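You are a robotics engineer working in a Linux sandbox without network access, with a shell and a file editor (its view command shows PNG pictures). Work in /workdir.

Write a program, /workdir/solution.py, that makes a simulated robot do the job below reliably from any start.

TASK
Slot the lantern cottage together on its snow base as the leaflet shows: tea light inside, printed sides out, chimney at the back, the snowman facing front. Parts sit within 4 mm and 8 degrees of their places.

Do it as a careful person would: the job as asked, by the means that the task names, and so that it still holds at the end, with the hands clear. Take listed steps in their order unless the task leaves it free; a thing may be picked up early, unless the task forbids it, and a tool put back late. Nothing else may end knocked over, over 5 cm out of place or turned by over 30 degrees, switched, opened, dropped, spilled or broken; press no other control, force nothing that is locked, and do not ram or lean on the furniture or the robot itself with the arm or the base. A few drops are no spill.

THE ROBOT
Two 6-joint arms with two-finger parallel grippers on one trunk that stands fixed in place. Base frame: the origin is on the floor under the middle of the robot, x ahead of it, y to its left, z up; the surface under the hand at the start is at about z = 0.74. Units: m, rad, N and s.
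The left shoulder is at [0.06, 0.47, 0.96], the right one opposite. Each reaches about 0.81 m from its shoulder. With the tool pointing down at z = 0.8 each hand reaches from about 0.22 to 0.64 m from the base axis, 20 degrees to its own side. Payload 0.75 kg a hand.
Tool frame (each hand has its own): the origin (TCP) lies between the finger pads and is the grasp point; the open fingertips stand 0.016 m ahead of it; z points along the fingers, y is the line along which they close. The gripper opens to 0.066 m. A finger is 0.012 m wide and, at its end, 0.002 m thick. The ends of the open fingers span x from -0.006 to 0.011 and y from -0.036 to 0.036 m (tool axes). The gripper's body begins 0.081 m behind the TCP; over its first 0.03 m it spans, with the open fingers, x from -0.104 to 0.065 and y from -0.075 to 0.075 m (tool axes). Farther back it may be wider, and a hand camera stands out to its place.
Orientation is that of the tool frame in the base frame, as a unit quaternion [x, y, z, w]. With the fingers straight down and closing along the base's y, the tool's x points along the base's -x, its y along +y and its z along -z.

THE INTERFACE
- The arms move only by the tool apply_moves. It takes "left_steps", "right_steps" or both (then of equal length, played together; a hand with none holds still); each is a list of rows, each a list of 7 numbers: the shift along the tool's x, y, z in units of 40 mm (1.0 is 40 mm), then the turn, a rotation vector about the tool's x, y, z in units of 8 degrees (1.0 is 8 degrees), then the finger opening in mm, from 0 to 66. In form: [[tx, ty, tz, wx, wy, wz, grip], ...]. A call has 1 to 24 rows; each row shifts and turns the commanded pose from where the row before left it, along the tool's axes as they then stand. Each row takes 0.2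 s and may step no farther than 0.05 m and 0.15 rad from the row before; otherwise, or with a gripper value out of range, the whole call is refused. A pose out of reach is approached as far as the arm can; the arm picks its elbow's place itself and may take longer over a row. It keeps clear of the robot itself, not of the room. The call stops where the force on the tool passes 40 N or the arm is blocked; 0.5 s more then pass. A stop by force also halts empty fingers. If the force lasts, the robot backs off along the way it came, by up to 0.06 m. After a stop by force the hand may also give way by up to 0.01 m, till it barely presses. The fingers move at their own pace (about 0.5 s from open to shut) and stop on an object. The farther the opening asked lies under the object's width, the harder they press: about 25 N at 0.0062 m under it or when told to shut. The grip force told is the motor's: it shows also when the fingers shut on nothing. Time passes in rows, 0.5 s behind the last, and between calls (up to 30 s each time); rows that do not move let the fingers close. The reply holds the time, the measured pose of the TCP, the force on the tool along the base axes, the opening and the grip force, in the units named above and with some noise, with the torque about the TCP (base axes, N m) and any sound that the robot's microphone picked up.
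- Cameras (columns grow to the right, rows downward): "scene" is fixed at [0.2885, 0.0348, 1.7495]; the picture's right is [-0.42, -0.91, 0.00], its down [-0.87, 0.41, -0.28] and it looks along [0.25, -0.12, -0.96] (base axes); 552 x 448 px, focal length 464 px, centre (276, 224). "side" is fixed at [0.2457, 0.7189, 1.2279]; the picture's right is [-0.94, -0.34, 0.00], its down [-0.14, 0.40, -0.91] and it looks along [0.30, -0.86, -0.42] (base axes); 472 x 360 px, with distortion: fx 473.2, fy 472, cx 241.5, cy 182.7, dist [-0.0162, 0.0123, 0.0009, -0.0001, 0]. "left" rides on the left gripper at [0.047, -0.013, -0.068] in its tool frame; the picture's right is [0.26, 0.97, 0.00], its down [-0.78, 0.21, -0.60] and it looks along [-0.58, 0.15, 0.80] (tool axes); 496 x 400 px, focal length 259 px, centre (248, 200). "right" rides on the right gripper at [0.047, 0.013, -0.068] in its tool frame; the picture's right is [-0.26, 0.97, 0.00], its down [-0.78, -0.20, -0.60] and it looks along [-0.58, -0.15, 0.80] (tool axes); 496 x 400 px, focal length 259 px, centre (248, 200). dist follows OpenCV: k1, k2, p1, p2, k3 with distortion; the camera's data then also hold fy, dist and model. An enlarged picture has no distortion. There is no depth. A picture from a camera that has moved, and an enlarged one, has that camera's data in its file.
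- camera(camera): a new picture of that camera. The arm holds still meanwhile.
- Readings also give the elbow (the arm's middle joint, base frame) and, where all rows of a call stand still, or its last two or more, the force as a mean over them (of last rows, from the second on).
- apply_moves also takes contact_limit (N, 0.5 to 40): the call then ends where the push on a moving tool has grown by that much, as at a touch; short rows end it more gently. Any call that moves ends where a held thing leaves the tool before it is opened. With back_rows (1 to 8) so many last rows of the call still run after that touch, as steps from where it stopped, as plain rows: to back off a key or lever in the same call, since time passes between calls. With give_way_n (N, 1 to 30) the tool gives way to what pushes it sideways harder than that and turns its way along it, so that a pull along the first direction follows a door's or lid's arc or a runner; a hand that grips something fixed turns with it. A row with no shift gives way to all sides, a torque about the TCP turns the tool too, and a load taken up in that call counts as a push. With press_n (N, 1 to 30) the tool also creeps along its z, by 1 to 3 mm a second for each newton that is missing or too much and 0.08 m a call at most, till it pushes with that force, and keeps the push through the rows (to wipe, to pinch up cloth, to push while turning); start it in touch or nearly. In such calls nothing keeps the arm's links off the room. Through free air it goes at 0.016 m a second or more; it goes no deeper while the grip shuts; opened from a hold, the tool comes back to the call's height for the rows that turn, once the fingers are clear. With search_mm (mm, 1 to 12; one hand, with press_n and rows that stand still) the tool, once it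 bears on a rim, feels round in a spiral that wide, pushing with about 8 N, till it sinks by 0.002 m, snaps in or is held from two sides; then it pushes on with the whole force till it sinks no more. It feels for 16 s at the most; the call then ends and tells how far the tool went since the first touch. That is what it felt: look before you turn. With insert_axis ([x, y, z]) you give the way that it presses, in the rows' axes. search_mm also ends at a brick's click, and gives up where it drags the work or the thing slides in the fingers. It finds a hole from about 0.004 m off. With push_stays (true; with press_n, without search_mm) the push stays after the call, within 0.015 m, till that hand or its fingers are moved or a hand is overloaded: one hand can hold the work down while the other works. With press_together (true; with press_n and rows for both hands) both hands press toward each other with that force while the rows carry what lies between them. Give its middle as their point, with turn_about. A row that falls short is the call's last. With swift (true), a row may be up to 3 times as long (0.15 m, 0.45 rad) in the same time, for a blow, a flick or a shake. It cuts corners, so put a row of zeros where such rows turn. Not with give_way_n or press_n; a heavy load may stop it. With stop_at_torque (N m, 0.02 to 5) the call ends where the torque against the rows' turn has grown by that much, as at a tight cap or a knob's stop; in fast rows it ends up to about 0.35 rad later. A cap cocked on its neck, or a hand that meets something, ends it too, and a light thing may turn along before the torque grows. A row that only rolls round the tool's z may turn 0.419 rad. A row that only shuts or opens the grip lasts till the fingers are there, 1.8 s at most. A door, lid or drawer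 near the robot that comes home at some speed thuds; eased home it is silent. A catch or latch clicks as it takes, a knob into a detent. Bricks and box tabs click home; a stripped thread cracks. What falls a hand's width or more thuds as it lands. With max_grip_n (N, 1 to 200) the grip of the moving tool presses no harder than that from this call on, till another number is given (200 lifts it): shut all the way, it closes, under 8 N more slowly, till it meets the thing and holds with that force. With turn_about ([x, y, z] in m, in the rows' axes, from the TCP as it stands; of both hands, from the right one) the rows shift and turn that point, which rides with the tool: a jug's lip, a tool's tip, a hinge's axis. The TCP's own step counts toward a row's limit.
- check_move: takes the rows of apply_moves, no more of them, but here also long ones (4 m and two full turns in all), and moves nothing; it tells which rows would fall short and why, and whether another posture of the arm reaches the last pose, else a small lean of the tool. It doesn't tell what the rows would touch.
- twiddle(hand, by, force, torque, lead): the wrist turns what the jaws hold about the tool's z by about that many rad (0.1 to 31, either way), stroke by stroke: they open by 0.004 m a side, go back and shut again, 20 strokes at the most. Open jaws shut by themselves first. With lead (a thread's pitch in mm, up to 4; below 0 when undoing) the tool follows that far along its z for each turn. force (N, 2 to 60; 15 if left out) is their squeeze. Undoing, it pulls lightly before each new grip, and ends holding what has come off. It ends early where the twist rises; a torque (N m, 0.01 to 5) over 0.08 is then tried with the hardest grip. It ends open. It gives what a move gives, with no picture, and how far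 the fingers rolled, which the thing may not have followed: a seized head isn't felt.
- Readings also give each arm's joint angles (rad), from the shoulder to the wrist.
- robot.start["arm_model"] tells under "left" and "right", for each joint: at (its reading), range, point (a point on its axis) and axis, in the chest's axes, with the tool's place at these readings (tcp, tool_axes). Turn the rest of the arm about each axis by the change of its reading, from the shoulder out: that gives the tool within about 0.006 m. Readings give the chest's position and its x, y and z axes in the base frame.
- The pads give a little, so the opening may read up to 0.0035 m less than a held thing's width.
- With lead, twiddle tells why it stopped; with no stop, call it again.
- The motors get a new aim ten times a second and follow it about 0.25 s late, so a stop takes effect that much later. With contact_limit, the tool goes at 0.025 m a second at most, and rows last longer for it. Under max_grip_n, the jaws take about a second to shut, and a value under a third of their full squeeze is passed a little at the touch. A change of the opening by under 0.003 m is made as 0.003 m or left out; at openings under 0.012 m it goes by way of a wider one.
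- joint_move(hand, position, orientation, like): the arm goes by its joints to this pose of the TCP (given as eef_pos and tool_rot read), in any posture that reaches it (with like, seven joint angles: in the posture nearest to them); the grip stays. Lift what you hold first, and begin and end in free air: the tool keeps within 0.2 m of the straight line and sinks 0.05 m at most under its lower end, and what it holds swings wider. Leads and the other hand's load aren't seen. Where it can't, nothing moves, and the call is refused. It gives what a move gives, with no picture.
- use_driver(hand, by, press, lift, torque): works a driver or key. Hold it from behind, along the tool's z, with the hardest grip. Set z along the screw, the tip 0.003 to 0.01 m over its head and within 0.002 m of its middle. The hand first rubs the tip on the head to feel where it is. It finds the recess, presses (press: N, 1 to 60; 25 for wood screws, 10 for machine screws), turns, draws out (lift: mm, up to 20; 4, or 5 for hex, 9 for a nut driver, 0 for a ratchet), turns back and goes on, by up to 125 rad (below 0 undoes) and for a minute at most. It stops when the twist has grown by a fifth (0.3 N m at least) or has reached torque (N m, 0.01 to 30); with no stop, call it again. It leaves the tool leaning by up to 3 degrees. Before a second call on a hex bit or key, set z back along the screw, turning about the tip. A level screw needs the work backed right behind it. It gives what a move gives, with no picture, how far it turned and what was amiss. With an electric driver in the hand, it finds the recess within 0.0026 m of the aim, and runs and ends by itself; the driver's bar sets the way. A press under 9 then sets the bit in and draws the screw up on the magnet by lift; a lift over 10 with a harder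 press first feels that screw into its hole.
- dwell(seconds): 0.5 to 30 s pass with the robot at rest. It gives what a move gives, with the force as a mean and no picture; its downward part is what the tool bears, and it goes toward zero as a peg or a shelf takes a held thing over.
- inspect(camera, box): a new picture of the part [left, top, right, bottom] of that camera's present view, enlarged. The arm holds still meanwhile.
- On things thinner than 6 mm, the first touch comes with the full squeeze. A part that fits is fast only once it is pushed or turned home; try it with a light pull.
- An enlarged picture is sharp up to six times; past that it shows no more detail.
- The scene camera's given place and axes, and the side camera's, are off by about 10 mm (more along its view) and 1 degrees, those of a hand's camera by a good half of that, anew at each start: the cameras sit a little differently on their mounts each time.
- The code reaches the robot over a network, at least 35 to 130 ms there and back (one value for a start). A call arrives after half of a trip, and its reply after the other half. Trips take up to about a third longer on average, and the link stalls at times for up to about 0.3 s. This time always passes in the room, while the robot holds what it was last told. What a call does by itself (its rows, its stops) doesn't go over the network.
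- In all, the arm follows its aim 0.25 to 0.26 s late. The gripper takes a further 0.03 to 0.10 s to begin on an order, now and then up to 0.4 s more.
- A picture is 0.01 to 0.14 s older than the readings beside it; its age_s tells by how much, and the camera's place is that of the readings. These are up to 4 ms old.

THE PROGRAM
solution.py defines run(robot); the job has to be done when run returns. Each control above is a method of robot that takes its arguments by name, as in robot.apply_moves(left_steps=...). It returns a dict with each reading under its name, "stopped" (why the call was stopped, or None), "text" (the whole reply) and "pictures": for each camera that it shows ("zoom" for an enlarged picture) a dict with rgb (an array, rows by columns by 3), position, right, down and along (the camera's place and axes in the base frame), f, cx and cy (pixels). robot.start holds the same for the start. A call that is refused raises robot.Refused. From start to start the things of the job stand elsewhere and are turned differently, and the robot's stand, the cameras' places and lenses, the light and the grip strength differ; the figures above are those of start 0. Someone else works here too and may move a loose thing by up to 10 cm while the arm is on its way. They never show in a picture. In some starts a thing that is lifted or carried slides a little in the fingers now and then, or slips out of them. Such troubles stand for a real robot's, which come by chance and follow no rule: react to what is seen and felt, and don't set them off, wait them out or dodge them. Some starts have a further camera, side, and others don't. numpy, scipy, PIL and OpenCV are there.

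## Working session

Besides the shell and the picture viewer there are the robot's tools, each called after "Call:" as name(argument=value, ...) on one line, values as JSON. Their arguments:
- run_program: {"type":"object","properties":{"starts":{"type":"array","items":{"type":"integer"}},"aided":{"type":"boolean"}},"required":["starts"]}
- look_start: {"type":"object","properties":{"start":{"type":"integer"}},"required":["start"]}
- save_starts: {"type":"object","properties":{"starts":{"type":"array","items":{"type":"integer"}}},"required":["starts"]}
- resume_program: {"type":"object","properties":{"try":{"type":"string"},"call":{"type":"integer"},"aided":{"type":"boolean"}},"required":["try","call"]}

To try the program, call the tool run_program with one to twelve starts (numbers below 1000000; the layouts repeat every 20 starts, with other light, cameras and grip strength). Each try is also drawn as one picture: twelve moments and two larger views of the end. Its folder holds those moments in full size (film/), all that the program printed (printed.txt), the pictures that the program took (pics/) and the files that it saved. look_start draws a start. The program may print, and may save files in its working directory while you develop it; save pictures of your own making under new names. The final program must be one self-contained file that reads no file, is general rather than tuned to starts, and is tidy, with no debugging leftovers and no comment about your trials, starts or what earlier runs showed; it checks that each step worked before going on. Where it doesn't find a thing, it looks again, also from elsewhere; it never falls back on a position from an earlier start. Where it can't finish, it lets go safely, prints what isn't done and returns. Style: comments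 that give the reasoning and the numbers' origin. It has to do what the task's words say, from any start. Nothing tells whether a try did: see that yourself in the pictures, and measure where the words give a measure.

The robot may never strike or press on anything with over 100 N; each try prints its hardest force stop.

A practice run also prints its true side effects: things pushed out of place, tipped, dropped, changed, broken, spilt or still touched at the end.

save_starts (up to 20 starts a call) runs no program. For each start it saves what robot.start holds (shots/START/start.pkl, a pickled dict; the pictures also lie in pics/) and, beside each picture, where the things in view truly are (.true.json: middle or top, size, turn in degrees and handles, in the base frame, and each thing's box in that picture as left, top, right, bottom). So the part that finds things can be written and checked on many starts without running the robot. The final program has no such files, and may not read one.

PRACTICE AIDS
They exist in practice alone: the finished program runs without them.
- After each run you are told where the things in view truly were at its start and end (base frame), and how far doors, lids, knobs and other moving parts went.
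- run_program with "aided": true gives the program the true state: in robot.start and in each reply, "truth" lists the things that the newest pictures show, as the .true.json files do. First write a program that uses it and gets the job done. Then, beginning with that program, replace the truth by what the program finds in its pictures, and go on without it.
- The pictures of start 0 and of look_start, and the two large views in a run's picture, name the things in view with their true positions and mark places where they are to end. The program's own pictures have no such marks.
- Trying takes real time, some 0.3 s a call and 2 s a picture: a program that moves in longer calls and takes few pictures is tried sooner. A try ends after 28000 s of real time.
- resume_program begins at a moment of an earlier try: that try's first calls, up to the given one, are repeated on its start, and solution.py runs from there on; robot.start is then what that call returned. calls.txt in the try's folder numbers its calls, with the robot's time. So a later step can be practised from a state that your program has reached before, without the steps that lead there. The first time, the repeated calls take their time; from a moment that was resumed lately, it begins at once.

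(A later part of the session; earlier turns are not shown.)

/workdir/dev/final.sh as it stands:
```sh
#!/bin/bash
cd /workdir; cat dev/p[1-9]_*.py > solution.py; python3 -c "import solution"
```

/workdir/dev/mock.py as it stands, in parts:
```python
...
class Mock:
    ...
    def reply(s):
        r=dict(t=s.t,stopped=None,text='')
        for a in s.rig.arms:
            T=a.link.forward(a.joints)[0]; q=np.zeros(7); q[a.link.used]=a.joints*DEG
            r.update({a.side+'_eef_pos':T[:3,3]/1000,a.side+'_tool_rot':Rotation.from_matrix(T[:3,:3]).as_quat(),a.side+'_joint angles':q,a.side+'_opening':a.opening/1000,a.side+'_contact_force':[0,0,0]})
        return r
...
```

```bash
cd /workdir && sed -i "s/a.side+'_contact_force':\[0,0,0\]/a.side+'_contact_force':[0,0,0],a.side+'_finger_force':0/" dev/mock.py && export OMP_NUM_THREADS=1 && timeout 560 python3 dev/mock.py 11 2>&1 | tail -30
```

```text
c357 PRINT The cottage is built.
{'apply_moves': 10, 'camera': 6, 'inspect': 1} placed 13 real 175 cpu 175 sim 470 calls 357 pics 115
layout 11 sim 470 close {'[412.1 102.  7': 9, 'snowman [-52.3': 10, 'fence [-55.7  ': 11} maxerr [2.4 1.1 0.  1.2 1.3 0.9] ['412.1 102.  751.', ' 397.1 -163.   7', '457.1 -38.  751.']
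```

```bash
cd /workdir && cat dev/p9_job.py
```

```text
# ---------------------------------------------------------------------------------------------
# The job. Neither arm reaches both its racks and the far slots with the tool upright, so the
# board is slid toward the arm at work, and back to its place at the end.
# ---------------------------------------------------------------------------------------------

LOOSE = {"roof": (-110, 230, 0), "tea light": (-110, 170, 0), "chimney": (-135, -80, 0)}  # where to look first


class Job:
    """The stages of the job. Each goes by what the scene shows, so any of them can be taken up again."""

    def __init__(self, robot):
        self.rig = Rig(robot, shift(z=BOARD_Z))
        self.scene = Scene(self.rig)
        self.hands, self.parts = Hands(self.scene), self.scene.parts
        self.house, self.garden = list(self.parts.values())[:7], list(self.parts.values())[7:]
        self.surveyed = False

    def locate_board(self):
        """Finds the board roughly; if the first pictures don't show it, in new ones with the arms elsewhere."""
        board = find_board(self.rig.robot.start["pictures"].values())
        for aside in (230, 400):
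            if board is None:
                self.rig.together({arm: arm.swing(arm.joints, arm.posture(pointing_down(
                    360, aside * np.sign(arm.link.shoulder[1]), 310, 0))) for arm in self.rig.arms})
                board = find_board([self.rig.robot.camera(camera=name)["pictures"][name]
                                    for name in self.rig.robot.start["pictures"]])
        if board is None:
            raise Trouble("the board is nowhere to be seen")
        self.rig.reckoner.board = self.rig.home = board
        for arm in self.rig.arms:
            arm.hand.pose = self.rig.reckoner.hand_at(arm, arm.joints)

    def survey(self):
        """Calibrates both cameras, and finds the board's exact place and the loose parts."""
        self.locate_board()
        for name, spot in LOOSE.items():
            self.parts[name].pose = shift(*spot)
        for arm, spot, names in ((self.rig.left, (-125, 200, 0), ("roof", "tea light")),
                                 (self.rig.right, (-135, -90, 0), ("chimney",))):
            for height in (250, 200):
                self.hands.view(spot, height, [arm])
                if self.scene.calibrate(arm):
                    break
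            else:
                raise Trouble(f"the {arm.side} fingers aren't seen")
            picture = self.scene.look(arm)
            if "chimney" in names:
                picture = self.scene.snap(arm, spot, 2.3)
            for name in names:
                self.scene.search(picture, arm, self.parts[name])
        self.rig.home, self.surveyed = self.rig.reckoner.board, True

    def persist(self, done, attempt, part, tries=6):
        """Makes attempts at a part until done says so; after a trouble the hands back off and look."""
        for _ in range(tries):
            if done():
                return
            try:
                attempt()
            except Trouble as trouble:
                print(f"{part.name}: {trouble}")
                self.hands.recover(part, isinstance(trouble, Lost))
        if not done():
            raise Trouble(f"the {part.name} doesn't get to its place")

    def free_places(self, part):
        """Sets of poses in which a part can be put down at the board's front left, the nearest first."""
        tree, lean = self.scene.obstacles([part]), part.world()[2, 2]
        # Upright parts stay so, unless they are held from the side, where the gripper would meet the board.
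        # An upturned chimney is let go tipped over so far that it falls on its side.
        sideways = part.parent is not None and part.parent.pose[2, 2] > -0.75
        tip = 90 if sideways or abs(lean) <= 0.7 else 0 if lean > 0 else 110
        rest = part.grounded(turn(Y_AXIS, tip))
        spots = itertools.product((-120, -105, -90), range(-110, 291, 20))
        for x, y in sorted(spots, key=lambda spot: np.linalg.norm(spot - part.world()[:2, 3])):
            poses = [shift(x, y) @ turn(Z_AXIS, yaw) @ rest @ turn(Z_AXIS, roll)
                     for yaw in range(0, 360, 90) for roll in range(0, 360, 90 if tip else 360)]
            yield [pose for pose in poses if on_board(apply(pose, part.corners), -8).all()
                   and room(tree, pose, part.shape.points()) > 16]

    def put_aside(self, part):
        """Puts a part down on a free place of the board, with the nearer hand that can."""
        world = apply(self.rig.reckoner.board, part.world()[:3, 3])
        arms = sorted(self.rig.arms, key=lambda arm: np.linalg.norm(arm.link.shoulder - world))
        for poses in filter(None, self.free_places(part)):
            for arm in arms:
                plan = self.hands.choose(arm, part, poses, 40)
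                if plan:
                    self.hands.take(arm, part, plan[0])
                    self.hands.set_down(arm, part, plan[1])
                    part.awkward = False
                    return
        if part.parent is None:  # with the board where it was, both hands reach more of it
            self.return_board()
        raise Lost(f"no hand can put the {part.name} on the board")

    def gather(self, part, lower_than=np.inf):
        """Sees that a part is found, and that a loose one rides along on the board and isn't on its head."""
        def done():
            bottom = apply(part.pose, part.corners)[:, 2].min()
            handy = -4 < bottom < lower_than and part.pose[2, 2] > -0.7 and not part.awkward
            return part.known and part.parent is None and (handy or part.placed or not part.loose)

        self.persist(done, lambda: self.put_aside(part) if part.known else self.hands.find(part), part)

    def bring_board(self, arm):
        """Slides the board as little as will let the arm carry the parts that it has yet to put in."""
        # The roof and the chimney may have to come off again. The height is that of the tool with the tallest load.
        own, height = ((self.house, 190), (self.garden, 240))[arm.index]
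        parts = [part for part in own if not part.placed or part in self.house[5:]]
        spots = np.array([pose[:3, 3] for part in parts for pose in (part.pose, part.footing() @ part.goals[0])])
        reach = np.sqrt(STRETCH ** 2 - (BOARD_Z + height - WRIST[2] - arm.link.shoulder[2]) ** 2) - 8

        def excess(board):
            return np.linalg.norm((apply(board, spots) - arm.link.shoulder)[:, :2], axis=1).max() - reach

        def cost(board):
            cramped = TRUNK_FRONT + 95 - apply(board, spots)[:, 0].min()  # the wrist needs that much room
            return 50 * max(excess(board), 0) + 3 * max(cramped, 0) + np.linalg.norm((board - home)[:2, 3])

        home = self.rig.home
        if parts and excess(self.rig.reckoner.board) > 4:
            # The leaflet stands just behind the board, which may overhang the table's front by a fifth.
            pulls = [pull for pull in range(20, 116, 5) if pull == 20 or home[0, 3] - pull >= 395]
            places = [shift(-pull, aside) @ home for pull in pulls for aside in range(-240, 251, 5)]
            self.hands.slide(min(places, key=cost))

    def empty_hands(self):
        """A held plate goes back into its rack; a loose part, or a plate that won't go in, onto the board."""
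        for arm in self.rig.arms:
            for part in self.hands.held(arm):
                def empty():
                    return part.parent is None

                try:
                    if not part.loose:
                        self.persist(empty, lambda: self.hands.seat(arm, part, Node(part.rack), [RACK_DEPTH]), part, 2)
                except Trouble as trouble:
                    print(trouble)
                self.persist(empty, lambda: self.put_aside(part), part, 2)

    def install(self, arm, part):
        """Puts a part in its place and sees that it sits, unless what it is to stand on isn't there."""
        def done():
            return part.placed or isinstance(part.support, Part) and not part.support.placed

        def attempt():
            if part.parent is None and (part.awkward or not part.known):
                self.gather(part)
                return self.bring_board(arm)
            leaning = not part.loose and part.parent is None and np.abs(part.error()[:3] / [6, 6, 2]).max() < 1
            targets = [part.support.world() @ goal for goal in part.goals]
            plan = self.hands.choose(arm, part, targets, 0 if leaning else part.gates[0] + 25)
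            if plan is None:
                self.empty_hands()
                part.awkward = part.loose
                raise Lost(f"the {arm.side} arm can't bring the {part.name} to its place")
            if leaning:
                self.hands.grasp(arm, part, plan[0])
                self.hands.stand(arm, part, plan[1])
            else:
                place = Node(plan[1])
                place.attach(part.support)
                self.hands.take(arm, part, plan[0])
                self.hands.seat(arm, part, place, part.gates)
            self.scene.check(arm, part, self.house[1:3] * ("wall" in part.name))

        self.persist(done, attempt, part, 8)
        self.empty_hands()

    def review(self, parts, arms=None):
        """Looks at the house from the side, which shows how its plates lean. True if these parts sit well."""
        middle = (RING_X, 0, 45)
        doubted = {part: "unclear" for part in parts if part.placed}
        # From square to the side, both gables' edges show against the snow. A doubt gets a second view.
        for height, tilt in ((190, 24), (160, 32)):
            arm = self.hands.view(middle, height, arms, tilt, SIDE) if doubted else None
            if arm is None:
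                continue
            whole, close = self.scene.look(arm), self.scene.snap(arm, middle, 2.4)
            for part in list(doubted):  # the close picture cuts off the chimney and the garden
                doubted[part] = self.scene.sight(close if part in self.house[:-1] else whole, arm, part,
                                                 SLOTTED if "gable" in part.name else LOOSE_FIT)
                if part.sits() and doubted[part] != "gone":
                    del doubted[part]
        for part, verdict in doubted.items():
            part.known = verdict != "gone"
            part.placed = part.known and part.sits()
        return all(part.placed for part in parts)

    def build_house(self):
        """Tea light, gables, walls, roof and chimney. The roof goes on only once the plates stand well."""
        arm, (light, *gables), walls, (roof, chimney) = self.rig.left, self.house[:3], self.house[3:5], self.house[5:]

        def set_gables(slant):
            for gable in gables:
                gable.slant = slant
                gable.placed = gable.placed and gable.sits()
                self.install(arm, gable)

        for part in self.house:
            self.gather(part)
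        self.bring_board(arm)
        for part in (chimney, roof):  # they come off again if they or what is under them are amiss
            if not all(under.placed for under in self.house[:self.house.index(part) + 1]):
                part.placed = False
                self.gather(part, 30)
        self.install(arm, light)
        for _ in range(3):
            if roof.placed:
                break
            for wall in walls:
                if not wall.placed:
                    set_gables(SLANT)  # upright, they would leave it only 1 mm at each end
                    self.install(arm, wall)
            set_gables(0.0)
            if self.review(gables + walls, [arm]):
                self.install(arm, roof)
        self.install(arm, chimney)
        self.review(gables + [roof, chimney], [arm])

    def build_garden(self):
        """The firs' feet and tops, the snowman and the fence; then a look whether the house still stands."""
        self.bring_board(self.rig.right)
        for part in self.garden:
            self.install(self.rig.right, part)
        self.review(self.house[1:3] + self.house[5:] + self.garden, [self.rig.right])

    def return_board(self):
        """Slides the board back, to a little short of where it lay, so that it can't run into the leaflet's stand."""
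        place = shift(-15) @ self.rig.home
        if np.linalg.norm((place - self.rig.reckoner.board)[:2, 3]) > 20:
            self.hands.slide(place)

    def advance(self):
        """Does the first stage that is still open. True once the finished cottage has passed a last look."""
        self.empty_hands()
        if not self.surveyed:
            self.survey()
        elif not all(part.placed for part in self.house):
            self.build_house()
        elif not all(part.placed for part in self.garden):
            self.build_garden()
        else:
            self.return_board()
            return self.review(self.house[5:] + self.garden)
        return False

    def build(self):
        """Goes through the stages; after a trouble the open one is begun afresh, three times at most."""
        troubles = 0
        for _ in range(14):  # four stages, if nothing has to be done again
            try:
                if self.advance():
                    return
            except Trouble as trouble:
                self.hands.withdraw()
                troubles += 1
                if troubles > 3:
                    raise
                print(trouble)

    def wind_up(self):
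        """Leaves nothing in the hands, the board where it was, and the arms clear."""
        steps = [self.empty_hands, self.return_board] if self.surveyed else []
        for step in steps + [lambda arm=arm: self.hands.park(arm) for arm in self.rig.arms]:
            try:
                step()
            except Exception as error:  # the later steps are still worth doing
                print(f"While winding up: {error}")


def run(robot):
    job = Job(robot)
    try:
        job.build()
    except Exception as error:  # whatever it is, the hands are to let go safely
        print(f"Giving up: {error}")
    job.wind_up()
    missing = [name for name, part in job.parts.items() if not part.placed]
    print(f"Not in place: {', '.join(missing)}." if missing else "The cottage is built.")
```

```bash
cd /workdir && bash dev/final.sh && mkdir -p bak/j && cp dev/p*.py dev/hooks.py solution.py bak/j/ && wc -l solution.py && grep -n "open(\|pickle\|truth" solution.py
```

```text
2233 solution.py
```

Call:
run_program(starts=[2002,2003,2004,2009,2010,2011,2016,2018,2000,2005,2007,2013])

```text
start 2002: the program ran to its end; ended at 749 s after 424 calls; force stops 0; side effects: none; picture: runs/064_start2002/film.png
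truly, at the start (base frame, m): back gable middle [0.55, 0.195, 0.807], turned -90.0 degrees; door gable middle [0.55, 0.09, 0.807], turned -90.0 degrees; side wall middle [0.47, 0.195, 0.788], turned -90.0 degrees; side wall middle [0.47, 0.1, 0.788], turned -90.0 degrees; tall fir foot middle [0.55, -0.275, 0.786], turned -90.0 degrees; tall fir top middle [0.55, -0.37, 0.801], turned -90.0 degrees; short fir foot middle [0.47, -0.275, 0.78], turned -90.0 degrees; short fir top middle [0.47, -0.37, 0.791], turned -90.0 degrees; picket fence middle [0.38, -0.28, 0.774], turned -90.0 degrees; snowman middle [0.38, -0.37, 0.783], turned -90.0 degrees; battery tea light middle [0.365, 0.075, 0.767], turned 90.0 degrees; snowy roof middle [0.37, 0.18, 0.78], turned -90.0 degrees; chimney middle [0.29, -0.15, 0.754], turned 92.0 degrees; snow base middle [0.47, -0.09, 0.759], turned -90.0 degrees; blue project board middle [0.45, -0.09, 0.751], turned -90.0 degrees; leaflet middle [0.73, -0.04, 0.873], turned -95.0 degrees
truly, at the end (base frame, m): back gable middle [0.51, -0.093, 0.809], turned 90.0 degrees; door gable middle [0.447, -0.093, 0.809], turned -89.0 degrees; side wall middle [0.479, -0.052, 0.79], turned -180.0 degrees; side wall middle [0.479, -0.134, 0.79], turned 0.0 degrees; tall fir foot middle [0.478, -0.005, 0.788], turned -90.0 degrees; tall fir top middle [0.478, -0.006, 0.812], turned 0.0 degrees; short fir foot middle [0.47, -0.181, 0.782], turned -90.0 degrees; short fir top middle [0.47, -0.181, 0.802], turned 0.0 degrees; picket fence middle [0.399, -0.033, 0.776], turned -89.0 degrees; snowman middle [0.403, -0.148, 0.785], turned -90.0 degrees; battery tea light middle [0.48, -0.094, 0.781], turned 79.0 degrees; snowy roof middle [0.478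, -0.093, 0.849], turned -90.0 degrees; chimney middle [0.502, -0.093, 0.885], turned 0.0 degrees; blue project board middle [0.434, -0.093, 0.751], turned -90.0 degrees; snow base middle [0.454, -0.093, 0.759], turned -90.0 degrees
The cottage is built.

start 2003: the program ran to its end; ended at 819 s after 466 calls; force stops 0; side effects: none; picture: runs/064_start2003/film.png
truly, at the start (base frame, m): back gable middle [0.6, 0.245, 0.807], turned -90.0 degrees; door gable middle [0.6, 0.14, 0.807], turned -90.0 degrees; side wall middle [0.52, 0.245, 0.788], turned -90.0 degrees; side wall middle [0.52, 0.15, 0.788], turned -90.0 degrees; tall fir foot middle [0.6, -0.225, 0.786], turned -90.0 degrees; tall fir top middle [0.6, -0.32, 0.801], turned -90.0 degrees; short fir foot middle [0.52, -0.225, 0.78], turned -90.0 degrees; short fir top middle [0.52, -0.32, 0.791], turned -90.0 degrees; picket fence middle [0.43, -0.23, 0.774], turned -90.0 degrees; snowman middle [0.43, -0.32, 0.783], turned -90.0 degrees; battery tea light middle [0.413, 0.14, 0.767], turned -139.0 degrees; snowy roof middle [0.349, 0.234, 0.778], turned 99.0 degrees; chimney middle [0.395, -0.11, 0.768], turned -90.0 degrees; folded red t-shirt middle [0.495, 0.655, 0.771], turned -89.0 degrees; folded red t-shirt middle [0.505, 0.659, 0.75], turned -91.0 degrees; blue project board middle [0.5, -0.04, 0.751], turned -90.0 degrees
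truly, at the end (base frame, m): back gable middle [0.565, -0.035, 0.809], turned 90.0 degrees; door gable middle [0.502, -0.035, 0.809], turned -90.0 degrees; side wall middle [0.534, 0.005, 0.79], turned 180.0 degrees; side wall middle [0.533, -0.076, 0.79], turned 0.0 degrees; tall fir foot middle [0.534, 0.052, 0.788], turned -90.0 degrees; tall fir top middle [0.533, 0.052, 0.812], turned -1.0 degrees; short fir foot middle [0.523, -0.123, 0.782], turned -90.0 degrees; short fir top middle [0.523, -0.123, 0.802], turned 1.0 degrees; picket fence middle [0.454, 0.026, 0.776], turned -90.0 degrees; snowman middle [0.456, -0.089, 0.785], turned -90.0 degrees; battery tea light middle [0.534, -0.036, 0.781], turned -93.0 degrees; snowy roof middle [0.533, -0.035, 0.849], turned -90.0 degrees; chimney middle [0.557, -0.035, 0.885], turned 180.0 degrees; folded red t-shirt middle [0.495, 0.655, 0.771], turned -89.0 degrees
The cottage is built.

start 2004: the program ran to its end; ended at 745 s after 415 calls; force stops 0; side effects: none; picture: runs/064_start2004/film.png
truly, at the start (base frame, m): back gable middle [0.55, 0.245, 0.807], turned -90.0 degrees; door gable middle [0.55, 0.14, 0.807], turned -90.0 degrees; side wall middle [0.47, 0.245, 0.788], turned -90.0 degrees; side wall middle [0.47, 0.15, 0.788], turned -90.0 degrees; tall fir foot middle [0.55, -0.225, 0.786], turned -90.0 degrees; tall fir top middle [0.55, -0.32, 0.801], turned -90.0 degrees; short fir foot middle [0.47, -0.225, 0.78], turned -90.0 degrees; short fir top middle [0.47, -0.32, 0.791], turned -90.0 degrees; picket fence middle [0.38, -0.23, 0.774], turned -90.0 degrees; snowman middle [0.38, -0.32, 0.783], turned -90.0 degrees; battery tea light middle [0.365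, 0.125, 0.767], turned 90.0 degrees; snowy roof middle [0.322, 0.227, 0.775], turned -30.0 degrees; chimney middle [0.345, -0.11, 0.768], turned -90.0 degrees; snow base middle [0.47, -0.04, 0.759], turned -90.0 degrees; blue project board middle [0.45, -0.04, 0.751], turned -90.0 degrees
truly, at the end (base frame, m): back gable middle [0.514, -0.045, 0.809], turned 91.0 degrees; door gable middle [0.451, -0.045, 0.809], turned -90.0 degrees; side wall middle [0.483, -0.005, 0.79], turned -180.0 degrees; side wall middle [0.483, -0.085, 0.79], turned 0.0 degrees; tall fir foot middle [0.482, 0.043, 0.788], turned -90.0 degrees; tall fir top middle [0.482, 0.042, 0.812], turned 1.0 degrees; short fir foot middle [0.473, -0.133, 0.782], turned -90.0 degrees; short fir top middle [0.473, -0.133, 0.802], turned 0.0 degrees; picket fence middle [0.402, 0.015, 0.776], turned -90.0 degrees; snowman middle [0.406, -0.101, 0.785], turned -89.0 degrees; battery tea light middle [0.484, -0.045, 0.781], turned 103.0 degrees; snowy roof middle [0.482, -0.045, 0.849], turned -90.0 degrees; chimney middle [0.506, -0.045, 0.885], turned 1.0 degrees; folded red t-shirt middle [0.445, 0.655, 0.771], turned -89.0 degrees; folded red t-shirt middle [0.455, 0.66, 0.75], turned -91.0 degrees
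The cottage is built.

start 2009: the program ran to its end; ended at 932 s after 516 calls; force stops 0; side effects: none; picture: runs/064_start2009/film.png
truly, at the start (base frame, m): back gable middle [0.55, 0.245, 0.807], turned -90.0 degrees; door gable middle [0.55, 0.14, 0.807], turned -90.0 degrees; side wall middle [0.47, 0.245, 0.788], turned -90.0 degrees; side wall middle [0.47, 0.15, 0.788], turned -90.0 degrees; tall fir foot middle [0.55, -0.225, 0.786], turned -90.0 degrees; tall fir top middle [0.55, -0.32, 0.801], turned -90.0 degrees; short fir foot middle [0.47, -0.225, 0.78], turned -90.0 degrees; short fir top middle [0.47, -0.32, 0.791], turned -90.0 degrees; picket fence middle [0.38, -0.23, 0.774], turned -90.0 degrees; snowman middle [0.38, -0.32, 0.783], turned -90.0 degrees; battery tea light middle [0.392, 0.129, 0.767], turned 154.0 degrees; snowy roof middle [0.37, 0.23, 0.78], turned -90.0 degrees; chimney middle [0.343, -0.137, 0.764], turned 144.0 degrees; snow base middle [0.47, -0.04, 0.759], turned -90.0 degrees; blue project board middle [0.45, -0.04, 0.751], turned -90.0 degrees
truly, at the end (base frame, m): back gable middle [0.51, -0.043, 0.809], turned 90.0 degrees; door gable middle [0.447, -0.043, 0.809], turned -90.0 degrees; side wall middle [0.479, -0.003, 0.79], turned 180.0 degrees; side wall middle [0.479, -0.084, 0.79], turned 0.0 degrees; tall fir foot middle [0.479, 0.044, 0.788], turned -90.0 degrees; tall fir top middle [0.479, 0.044, 0.812], turned 0.0 degrees; short fir foot middle [0.468, -0.132, 0.782], turned -90.0 degrees; short fir top middle [0.468, -0.132, 0.802], turned 1.0 degrees; picket fence middle [0.399, 0.017, 0.776], turned -90.0 degrees; snowman middle [0.402, -0.098, 0.785],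 turned -90.0 degrees; battery tea light middle [0.478, -0.044, 0.781], turned 171.0 degrees; snowy roof middle [0.478, -0.043, 0.849], turned -90.0 degrees; chimney middle [0.502, -0.043, 0.885], turned 89.0 degrees; folded red t-shirt middle [0.445, 0.655, 0.771], turned -89.0 degrees
The cottage is built.

start 2010: the program ran to its end; ended at 710 s after 413 calls; force stops 0; side effects: none; picture: runs/064_start2010/film.png
truly, at the start (base frame, m): back gable middle [0.55, 0.145, 0.807], turned -90.0 degrees; door gable middle [0.55, 0.04, 0.807], turned -90.0 degrees; side wall middle [0.47, 0.145, 0.788], turned -90.0 degrees; side wall middle [0.47, 0.05, 0.788], turned -90.0 degrees; tall fir foot middle [0.55, -0.325, 0.786], turned -90.0 degrees; tall fir top middle [0.55, -0.42, 0.801], turned -90.0 degrees; short fir foot middle [0.47, -0.325, 0.78], turned -90.0 degrees; short fir top middle [0.47, -0.42, 0.791], turned -90.0 degrees; picket fence middle [0.38, -0.33, 0.774], turned -90.0 degrees; snowman middle [0.38, -0.42, 0.783], turned -90.0 degrees; battery tea light middle [0.365, 0.025, 0.767], turned 90.0 degrees; snowy roof middle [0.322, 0.128, 0.78], turned -131.0 degrees; chimney middle [0.345, -0.21, 0.768], turned -90.0 degrees; snow base middle [0.47, -0.14, 0.759], turned -90.0 degrees; blue project board middle [0.45, -0.14, 0.751], turned -90.0 degrees; leaflet middle [0.732, -0.175, 0.873], turned -90.0 degrees
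truly, at the end (base frame, m): back gable middle [0.515, -0.14, 0.809], turned 90.0 degrees; door gable middle [0.451, -0.14, 0.809], turned -90.0 degrees; side wall middle [0.483, -0.1, 0.79], turned -180.0 degrees; side wall middle [0.484, -0.181, 0.79], turned 0.0 degrees; tall fir foot middle [0.483, -0.053, 0.788], turned -90.0 degrees; tall fir top middle [0.483, -0.053, 0.812], turned -1.0 degrees; short fir foot middle [0.473, -0.228, 0.782], turned -90.0 degrees; short fir top middle [0.473, -0.229, 0.802], turned -1.0 degrees; picket fence middle [0.403, -0.081, 0.776], turned -90.0 degrees; snowman middle [0.406, -0.196, 0.785], turned -90.0 degrees; battery tea light middle [0.484, -0.141, 0.781], turned 165.0 degrees; snowy roof middle [0.482, -0.14, 0.849], turned -90.0 degrees; chimney middle [0.506, -0.14, 0.885], turned -91.0 degrees; folded red t-shirt middle [0.445, 0.555, 0.771], turned -89.0 degrees; folded red t-shirt middle [0.455, 0.559, 0.75], turned -91.0 degrees; blue project board middle [0.438, -0.141, 0.751], turned -90.0 degrees
The cottage is built.

start 2011: the program ran to its end; ended at 718 s after 404 calls; force stops 0; side effects: none; picture: runs/064_start2011/film.png
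truly, at the start (base frame, m): back gable middle [0.55, 0.245, 0.807], turned -90.0 degrees; door gable middle [0.55, 0.14, 0.807], turned -90.0 degrees; side wall middle [0.47, 0.245, 0.788], turned -90.0 degrees; side wall middle [0.47, 0.15, 0.788], turned -90.0 degrees; tall fir foot middle [0.55, -0.225, 0.786], turned -90.0 degrees; tall fir top middle [0.55, -0.32, 0.801], turned -90.0 degrees; short fir foot middle [0.47, -0.225, 0.78], turned -90.0 degrees; short fir top middle [0.47, -0.32, 0.791], turned -90.0 degrees; picket fence middle [0.38, -0.23, 0.774], turned -90.0 degrees; snowman middle [0.38, -0.32, 0.783], turned -90.0 degrees; battery tea light middle [0.365, 0.125, 0.767], turned 90.0 degrees; snowy roof middle [0.37, 0.23, 0.78], turned -90.0 degrees; chimney middle [0.336, -0.148, 0.758], turned -176.0 degrees; snow base middle [0.47, -0.04, 0.759], turned -90.0 degrees; blue project board middle [0.45, -0.04, 0.751], turned -90.0 degrees
truly, at the end (base frame, m): back gable middle [0.513, -0.043, 0.809], turned 89.0 degrees; door gable middle [0.45, -0.042, 0.809], turned -91.0 degrees; side wall middle [0.482, -0.002, 0.79], turned 179.0 degrees; side wall middle [0.481, -0.083, 0.79], turned -1.0 degrees; tall fir foot middle [0.483, 0.045, 0.788], turned -91.0 degrees; tall fir top middle [0.484, 0.045, 0.812], turned -1.0 degrees; short fir foot middle [0.47, -0.13, 0.782], turned -91.0 degrees; short fir top middle [0.471, -0.13, 0.802], turned 0.0 degrees; picket fence middle [0.403, 0.019, 0.776], turned -91.0 degrees; snowman middle [0.404, -0.096, 0.785], turned -91.0 degrees; battery tea light middle [0.482, -0.043, 0.781], turned 101.0 degrees; snowy roof middle [0.481, -0.042, 0.849], turned -91.0 degrees; chimney middle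 [0.505, -0.042, 0.885], turned 180.0 degrees
The cottage is built.

start 2016: the program ran to its end; ended at 702 s after 419 calls; force stops 0; side effects: none; picture: runs/064_start2016/film.png
truly, at the start (base frame, m): back gable middle [0.55, 0.195, 0.807], turned -90.0 degrees; door gable middle [0.55, 0.09, 0.807], turned -90.0 degrees; side wall middle [0.47, 0.195, 0.788], turned -90.0 degrees; side wall middle [0.47, 0.1, 0.788], turned -90.0 degrees; tall fir foot middle [0.55, -0.275, 0.786], turned -90.0 degrees; tall fir top middle [0.55, -0.37, 0.801], turned -90.0 degrees; short fir foot middle [0.47, -0.275, 0.78], turned -90.0 degrees; short fir top middle [0.47, -0.37, 0.791], turned -90.0 degrees; picket fence middle [0.38, -0.28, 0.774], turned -90.0 degrees; snowman middle [0.38, -0.37, 0.783], turned -90.0 degrees; battery tea light middle [0.365, 0.075, 0.767], turned 90.0 degrees; snowy roof middle [0.317, -0.034, 0.78], turned 73.0 degrees; chimney middle [0.345, -0.16, 0.768], turned -90.0 degrees; snow base middle [0.47, -0.09, 0.759], turned -90.0 degrees; blue project board middle [0.45, -0.09, 0.751], turned -90.0 degrees; leaflet middle [0.747, -0.114, 0.873], turned -100.0 degrees
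truly, at the end (base frame, m): back gable middle [0.511, -0.091, 0.809], turned 90.0 degrees; door gable middle [0.447, -0.091, 0.809], turned -89.0 degrees; side wall middle [0.478, -0.051, 0.79], turned -179.0 degrees; side wall middle [0.479, -0.132, 0.79], turned 1.0 degrees; tall fir foot middle [0.478, -0.003, 0.788], turned -90.0 degrees; tall fir top middle [0.478, -0.003, 0.812], turned 0.0 degrees; short fir foot middle [0.47, -0.179, 0.782], turned -90.0 degrees; short fir top middle [0.47, -0.179, 0.802], turned 0.0 degrees; picket fence middle [0.398, -0.031, 0.776], turned -90.0 degrees; snowman middle [0.402, -0.147, 0.785], turned -90.0 degrees; battery tea light middle [0.48, -0.092, 0.781], turned 139.0 degrees; snowy roof middle [0.479, -0.091, 0.849], turned -89.0 degrees; chimney middle [0.503, -0.09, 0.885], turned -179.0 degrees; folded red t-shirt middle [0.445, 0.605, 0.771], turned -89.0 degrees; folded red t-shirt middle [0.455, 0.609, 0.75], turned -91.0 degrees; blue project board middle [0.433, -0.092, 0.751], turned -90.0 degrees
The cottage is built.

start 2018: the program ran to its end; ended at 725 s after 416 calls; force stops 0; side effects: none; picture: runs/064_start2018/film.png
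truly, at the start (base frame, m): back gable middle [0.6, 0.245, 0.807], turned -90.0 degrees; door gable middle [0.6, 0.14, 0.807], turned -90.0 degrees; side wall middle [0.52, 0.245, 0.788], turned -90.0 degrees; side wall middle [0.52, 0.15, 0.788], turned -90.0 degrees; tall fir foot middle [0.6, -0.225, 0.786], turned -90.0 degrees; tall fir top middle [0.6, -0.32, 0.801], turned -90.0 degrees; short fir foot middle [0.52, -0.225, 0.78], turned -90.0 degrees; short fir top middle [0.52, -0.32, 0.791], turned -90.0 degrees; picket fence middle [0.43, -0.23, 0.774], turned -90.0 degrees; snowman middle [0.43, -0.32, 0.783], turned -90.0 degrees; battery tea light middle [0.409, 0.131, 0.767], turned -119.0 degrees; snowy roof middle [0.42, 0.23, 0.78], turned -90.0 degrees; chimney middle [0.348, -0.126, 0.752], turned -14.0 degrees; blue project board middle [0.5, -0.04, 0.751], turned -90.0 degrees; snow base middle [0.52, -0.04, 0.759], turned -90.0 degrees
truly, at the end (base frame, m): back gable middle [0.564, -0.036, 0.809], turned 92.0 degrees; door gable middle [0.501, -0.038, 0.809], turned -88.0 degrees; side wall middle [0.531, 0.003, 0.79], turned -178.0 degrees; side wall middle [0.534, -0.078, 0.79], turned 2.0 degrees; tall fir foot middle [0.529, 0.051, 0.788], turned -88.0 degrees; tall fir top middle [0.529, 0.051, 0.812], turned 2.0 degrees; short fir foot middle [0.525, -0.125, 0.782], turned -88.0 degrees; short fir top middle [0.525, -0.126, 0.802], turned 3.0 degrees; picket fence middle [0.45, 0.02, 0.776], turned -88.0 degrees; snowman middle [0.457, -0.094, 0.785], turned -88.0 degrees; battery tea light middle [0.533, -0.038, 0.781], turned -45.0 degrees; snowy roof middle [0.532, -0.037, 0.849], turned -88.0 degrees; chimney middle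 [0.555, -0.036, 0.885], turned -88.0 degrees
The cottage is built.

start 2000: the program ran to its end; ended at 732 s after 414 calls; force stops 0; side effects: none; picture: runs/064_start2000/film.png
truly, at the start (base frame, m): back gable middle [0.65, 0.245, 0.807], turned -90.0 degrees; door gable middle [0.65, 0.14, 0.807], turned -90.0 degrees; side wall middle [0.57, 0.245, 0.788], turned -90.0 degrees; side wall middle [0.57, 0.15, 0.788], turned -90.0 degrees; tall fir foot middle [0.65, -0.225, 0.786], turned -90.0 degrees; tall fir top middle [0.65, -0.32, 0.801], turned -90.0 degrees; short fir foot middle [0.57, -0.225, 0.78], turned -90.0 degrees; short fir top middle [0.57, -0.32, 0.791], turned -90.0 degrees; picket fence middle [0.48, -0.23, 0.774], turned -90.0 degrees; snowman middle [0.48, -0.32, 0.783], turned -90.0 degrees; battery tea light middle [0.45, 0.127, 0.767], turned 114.0 degrees; snowy roof middle [0.441, 0.217, 0.775], turned 172.0 degrees; chimney middle [0.445, -0.11, 0.768], turned -90.0 degrees; blue project board middle [0.55, -0.04, 0.751], turned -90.0 degrees; folded red t-shirt middle [0.545, 0.655, 0.771], turned -89.0 degrees; snow base middle [0.57, -0.04, 0.759], turned -90.0 degrees
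truly, at the end (base frame, m): back gable middle [0.612, -0.045, 0.809], turned 90.0 degrees; door gable middle [0.549, -0.045, 0.809], turned -89.0 degrees; side wall middle [0.581, -0.005, 0.79], turned -179.0 degrees; side wall middle [0.581, -0.086, 0.79], turned 1.0 degrees; tall fir foot middle [0.58, 0.043, 0.788], turned -89.0 degrees; tall fir top middle [0.58, 0.043, 0.812], turned 1.0 degrees; short fir foot middle [0.572, -0.133, 0.782], turned -90.0 degrees; short fir top middle [0.572, -0.133, 0.802], turned 0.0 degrees; picket fence middle [0.5, 0.014, 0.776], turned -90.0 degrees; snowman middle [0.504, -0.101, 0.785], turned -89.0 degrees; battery tea light middle [0.581, -0.046, 0.781], turned 74.0 degrees; snowy roof middle [0.579, -0.045, 0.849], turned -89.0 degrees; chimney middle [0.603, -0.045, 0.885], turned -90.0 degrees; folded red t-shirt middle [0.545, 0.655, 0.771], turned -89.0 degrees; folded red t-shirt middle [0.555, 0.659, 0.75], turned -91.0 degrees
The cottage is built.

start 2005: the program ran to its end; ended at 848 s after 361 calls; force stops 0; side effects: none; picture: runs/064_start2005/film.png
truly, at the start (base frame, m): back gable middle [0.55, 0.245, 0.807], turned -90.0 degrees; door gable middle [0.55, 0.14, 0.807], turned -90.0 degrees; side wall middle [0.47, 0.245, 0.788], turned -90.0 degrees; side wall middle [0.47, 0.15, 0.788], turned -90.0 degrees; tall fir foot middle [0.55, -0.225, 0.786], turned -90.0 degrees; tall fir top middle [0.55, -0.32, 0.801], turned -90.0 degrees; short fir foot middle [0.47, -0.225, 0.78], turned -90.0 degrees; short fir top middle [0.47, -0.32, 0.791], turned -90.0 degrees; picket fence middle [0.38, -0.23, 0.774], turned -90.0 degrees; snowman middle [0.38, -0.32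, 0.783], turned -90.0 degrees; battery tea light middle [0.365, 0.125, 0.767], turned 90.0 degrees; snowy roof middle [0.361, 0.226, 0.78], turned -112.0 degrees; chimney middle [0.345, -0.11, 0.768], turned -90.0 degrees; snow base middle [0.47, -0.04, 0.759], turned -90.0 degrees; blue project board middle [0.45, -0.04, 0.751], turned -90.0 degrees
truly, at the end (base frame, m): back gable middle [0.515, -0.037, 0.809], turned 89.0 degrees; door gable middle [0.45, -0.036, 0.809], turned -91.0 degrees; side wall middle [0.483, 0.004, 0.79], turned 179.0 degrees; side wall middle [0.481, -0.077, 0.79], turned -1.0 degrees; tall fir foot middle [0.534, -0.222, 0.786], turned -91.0 degrees; tall fir top middle [0.532, -0.317, 0.801], turned -91.0 degrees; short fir foot middle [0.454, -0.221, 0.78], turned -91.0 degrees; short fir top middle [0.452, -0.316, 0.791], turned -91.0 degrees; picket fence middle [0.364, -0.224, 0.774], turned -91.0 degrees; snowman middle [0.362, -0.314, 0.783], turned -91.0 degrees; battery tea light middle [0.483, -0.037, 0.781], turned 74.0 degrees; snowy roof middle [0.481, -0.036, 0.849], turned -91.0 degrees; chimney middle [0.505, -0.036, 0.885], turned -1.0 degrees; folded red t-shirt middle [0.445, 0.655, 0.771], turned -89.0 degrees; folded red t-shirt middle [0.455, 0.659, 0.75], turned -91.0 degrees
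Giving up: the chimney is nowhere to be seen
Not in place: chimney, tall fir foot, short fir foot, tall fir top, short fir top, snowman, fence.

start 2007: the program ran to its end; ended at 861 s after 483 calls; force stops 1, the hardest at 40 N; side effects: none; picture: runs/064_start2007/film.png
truly, at the start (base frame, m): back gable middle [0.6, 0.145, 0.807], turned -90.0 degrees; door gable middle [0.6, 0.04, 0.807], turned -90.0 degrees; side wall middle [0.52, 0.145, 0.788], turned -90.0 degrees; side wall middle [0.52, 0.05, 0.788], turned -90.0 degrees; tall fir foot middle [0.6, -0.325, 0.786], turned -90.0 degrees; tall fir top middle [0.6, -0.42, 0.801], turned -90.0 degrees; short fir foot middle [0.52, -0.325, 0.78], turned -90.0 degrees; short fir top middle [0.52, -0.42, 0.791], turned -90.0 degrees; picket fence middle [0.43, -0.33, 0.774], turned -90.0 degrees; snowman middle [0.43, -0.42, 0.783], turned -90.0 degrees; battery tea light middle [0.415, 0.025, 0.767], turned 90.0 degrees; snowy roof middle [0.353, 0.12, 0.775], turned 2.0 degrees; chimney middle [0.395, -0.21, 0.768], turned -90.0 degrees; snow base middle [0.52, -0.14, 0.759], turned -90.0 degrees; blue project board middle [0.5, -0.14, 0.751], turned -90.0 degrees
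truly, at the end (base frame, m): back gable middle [0.563, -0.144, 0.809], turned 90.0 degrees; door gable middle [0.496, -0.144, 0.809], turned -90.0 degrees; side wall middle [0.532, -0.103, 0.79], turned -180.0 degrees; side wall middle [0.532, -0.181, 0.791], turned 0.0 degrees; tall fir foot middle [0.532, -0.055, 0.788], turned -90.0 degrees; tall fir top middle [0.532, -0.056, 0.813], turned -4.0 degrees; short fir foot middle [0.522, -0.231, 0.782], turned -90.0 degrees; short fir top middle [0.522, -0.231, 0.802], turned 0.0 degrees; picket fence middle [0.416, -0.334, 0.774], turned -90.0 degrees; snowman middle [0.384, -0.409, 0.758], turned -117.0 degrees; battery tea light middle [0.532, -0.142, 0.781], turned 108.0 degrees; snowy roof middle [0.526, -0.144, 0.849], turned -90.0 degrees; chimney middle [0.55, -0.144, 0.885], turned 180.0 degrees; blue project board middle [0.487, -0.144, 0.751], turned -90.0 degrees; snow base middle [0.507, -0.143, 0.759], turned -90.0 degrees
short fir top: the move was stopped: stopped in row 3 (right hand): the force on the tool passed its limit at 40 N (the readings are from after the stop); the commanded pose is now the measured one
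the board isn't seen where it should be
short fir top: the board isn't seen where it should be
the board isn't seen where it should be
short fir top: the board isn't seen where it should be
the move was stopped: stopped in row 2 (right hand): the held thing left the tool; the commanded pose is now the measured one
snowman: the snowman isn't where it was
Giving up: the snowman is nowhere to be seen
Not in place: snowman, fence.

start 2013: the program ran to its end; ended at 726 s after 421 calls; force stops 0; side effects: none; picture: runs/064_start2013/film.png
truly, at the start (base frame, m): back gable middle [0.6, 0.245, 0.807], turned -90.0 degrees; door gable middle [0.6, 0.14, 0.807], turned -90.0 degrees; side wall middle [0.52, 0.245, 0.788], turned -90.0 degrees; side wall middle [0.52, 0.15, 0.788], turned -90.0 degrees; tall fir foot middle [0.6, -0.225, 0.786], turned -90.0 degrees; tall fir top middle [0.6, -0.32, 0.801], turned -90.0 degrees; short fir foot middle [0.52, -0.225, 0.78], turned -90.0 degrees; short fir top middle [0.52, -0.32, 0.791], turned -90.0 degrees; picket fence middle [0.43, -0.23, 0.774], turned -90.0 degrees; snowman middle [0.43, -0.32, 0.783], turned -90.0 degrees; battery tea light middle [0.415, 0.125, 0.767], turned 90.0 degrees; snowy roof middle [0.42, 0.23, 0.78], turned -90.0 degrees; chimney middle [0.395, -0.11, 0.768], turned -90.0 degrees; blue project board middle [0.5, -0.04, 0.751], turned -90.0 degrees; snow base middle [0.52, -0.04, 0.759], turned -90.0 degrees
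truly, at the end (base frame, m): back gable middle [0.56, -0.046, 0.809], turned 89.0 degrees; door gable middle [0.497, -0.046, 0.809], turned -91.0 degrees; side wall middle [0.529, -0.006, 0.79], turned 179.0 degrees; side wall middle [0.529, -0.087, 0.79], turned -1.0 degrees; tall fir foot middle [0.53, 0.041, 0.788], turned -91.0 degrees; tall fir top middle [0.53, 0.041, 0.813], turned -1.0 degrees; short fir foot middle [0.518, -0.134, 0.782], turned -91.0 degrees; short fir top middle [0.518, -0.134, 0.802], turned -1.0 degrees; picket fence middle [0.45, 0.015, 0.776], turned -91.0 degrees; snowman middle [0.451, -0.1, 0.785], turned -91.0 degrees; battery tea light middle [0.53, -0.047, 0.781], turned 168.0 degrees; snowy roof middle [0.529, -0.046, 0.849], turned -91.0 degrees; chimney middle [0.554, -0.046, 0.885], turned -1.0 degrees
The cottage is built.
```

View /workdir/runs/064_start2005/film.png

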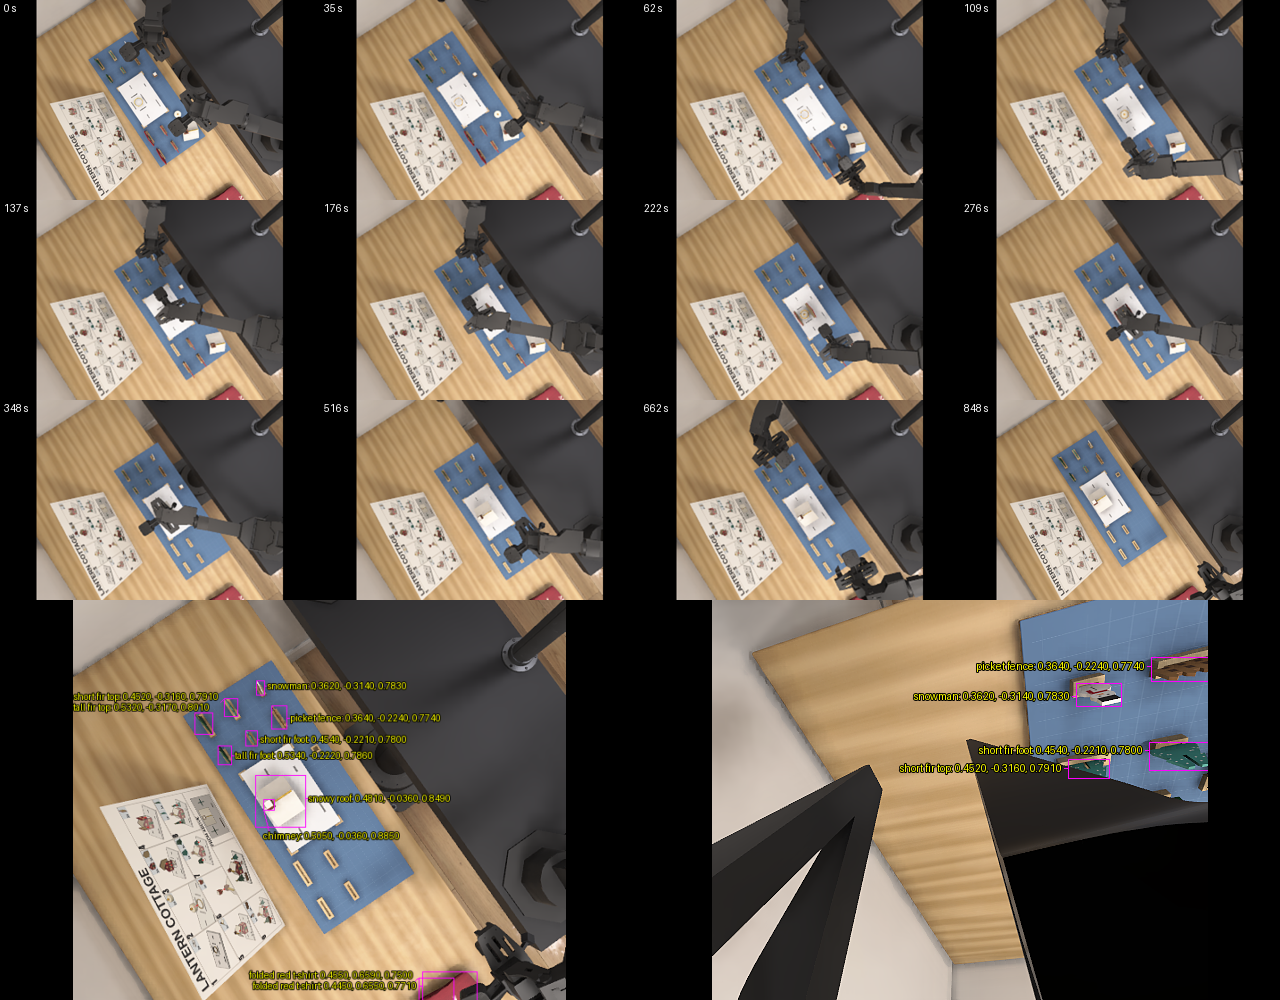

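```bash
cd /workdir; ls runs/064_start2005 runs/064_start2005/pics | head -150 | tr '\n' ' '; echo; cut -c1-150 runs/064_start2005/calls.txt | tail -130 | awk '{print}' | cut -c1-90 | head -60; cat dev/mont.py
```

```text
runs/064_start2005: calls.txt film film.png pics printed.txt solution.py  runs/064_start2005/pics: 000_left.json 000_left.png 000_right.json 000_right.png 000_scene.json 000_scene.png 000_side.json 000_side.png 004_left.json 004_left.png 006_zoom.json 006_zoom.png 008_zoom.json 008_zoom.png 009_left.json 009_left.png 013_right.json 013_right.png 015_zoom.json 015_zoom.png 017_zoom.json 017_zoom.png 018_right.json 018_right.png 019_zoom.json 019_zoom.png 024_left.json 024_left.png 027_left.json 027_left.png 030_right.json 030_right.png 041_left.json 041_left.png 042_right.json 042_right.png 046_left.json 046_left.png 051_left.json 051_left.png 053_left.json 053_left.png 056_left.json 056_left.png 064_left.json 064_left.png 067_left.json 067_left.png 073_left.json 073_left.png 075_left.json 075_left.png 078_left.json 078_left.png 079_zoom.json 079_zoom.png 093_left.json 093_left.png 094_zoom.json 094_zoom.png 103_left.json 103_left.png 107_left.json 107_left.png 112_left.json 112_left.png 115_left.json 115_left.png 118_left.json 118_left.png 119_zoom.json 119_zoom.png 129_left.json 129_left.png 130_zoom.json 130_zoom.png 144_left.json 144_left.png 147_left.json 147_left.png 151_left.json 151_left.png 156_left.json 156_left.png 158_left.json 158_left.png 159_zoom.json 159_zoom.png 173_left.json 173_left.png 175_left.json 175_left.png 179_left.json 179_left.png 182_left.json 182_left.png 184_left.json 184_left.png 185_zoom.json 185_zoom.png 199_left.json 199_left.png 202_left.json 202_left.png 208_left.json 208_left.png 210_left.json 210_left.png 218_left.json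 218_left.png 220_left.json 220_left.png 221_zoom.json 221_zoom.png 224_left.json 224_left.png 230_left.json 230_left.png 232_left.json 232_left.png 234_left.json 234_left.png 244_left.json 244_left.png 250_left.json 250_left.png 260_left.json 260_left.png 262_left.json 262_left.png 268_left.json 268_left.png 270_left.json 270_left.png 271_left.json 271_left.png 273_left.json 273_left.png 274_zoom.json 274_zoom.png 280_left.json 
232 390.1 s camera
233 395.2 s apply_moves
234 395.3 s camera
235 395.8 s camera
236 397.9 s apply_moves
237 398.0 s camera
238 398.4 s inspect
239 400.3 s apply_moves
240 401.7 s apply_moves
241 403.1 s apply_moves
242 404.3 s apply_moves
243 406.4 s apply_moves
244 406.5 s camera
245 408.8 s apply_moves
246 408.9 s camera
247 409.4 s inspect
248 425.4 s apply_moves
249 425.5 s camera
250 426.0 s inspect
251 460.4 s apply_moves
252 460.5 s camera
253 461.0 s inspect
254 470.8 s apply_moves
255 470.9 s camera
256 471.4 s inspect
257 487.8 s apply_moves
258 487.9 s camera
259 488.2 s inspect
260 497.3 s apply_moves
261 497.3 s camera
262 497.6 s inspect
263 502.7 s apply_moves
264 502.7 s camera
265 503.1 s inspect
266 505.9 s apply_moves
267 506.0 s camera
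268 506.3 s inspect
269 509.7 s apply_moves
270 509.8 s camera
271 510.3 s inspect
272 515.9 s apply_moves
273 519.0 s apply_moves
274 519.1 s camera
275 519.4 s inspect
276 535.6 s apply_moves
277 535.7 s camera
278 536.1 s inspect
279 545.1 s apply_moves
280 545.2 s camera
281 545.6 s inspect
282 568.9 s apply_moves
283 569.0 s camera
284 569.4 s inspect
285 573.7 s apply_moves
286 573.8 s camera
287 574.1 s inspect
288 576.9 s apply_moves
289 577.0 s camera
290 577.1 s inspect
291 579.8 s apply_moves
import sys,glob,cv2,numpy as np
run=sys.argv[1]; ids=eval(sys.argv[2]); nc=int(sys.argv[3]); sc=float(sys.argv[4]) if len(sys.argv)>4 else 1
ims=[]
for i in ids:
    for f in sorted(glob.glob(f'/workdir/runs/{run}/pics/{i:03d}_*.png')):
        im=cv2.resize(cv2.imread(f),(int(496*sc),int(400*sc)),interpolation=cv2.INTER_AREA if sc<1 else cv2.INTER_CUBIC); cv2.putText(im,f.split('/')[-1][:-4],(3,14),0,.5,(0,255,255),1); ims.append(im)
while len(ims)%nc: ims.append(ims[0]*0)
cv2.imwrite('/tmp/a.png',np.vstack([np.hstack(ims[i:i+nc]) for i in range(0,len(ims),nc)]))
```

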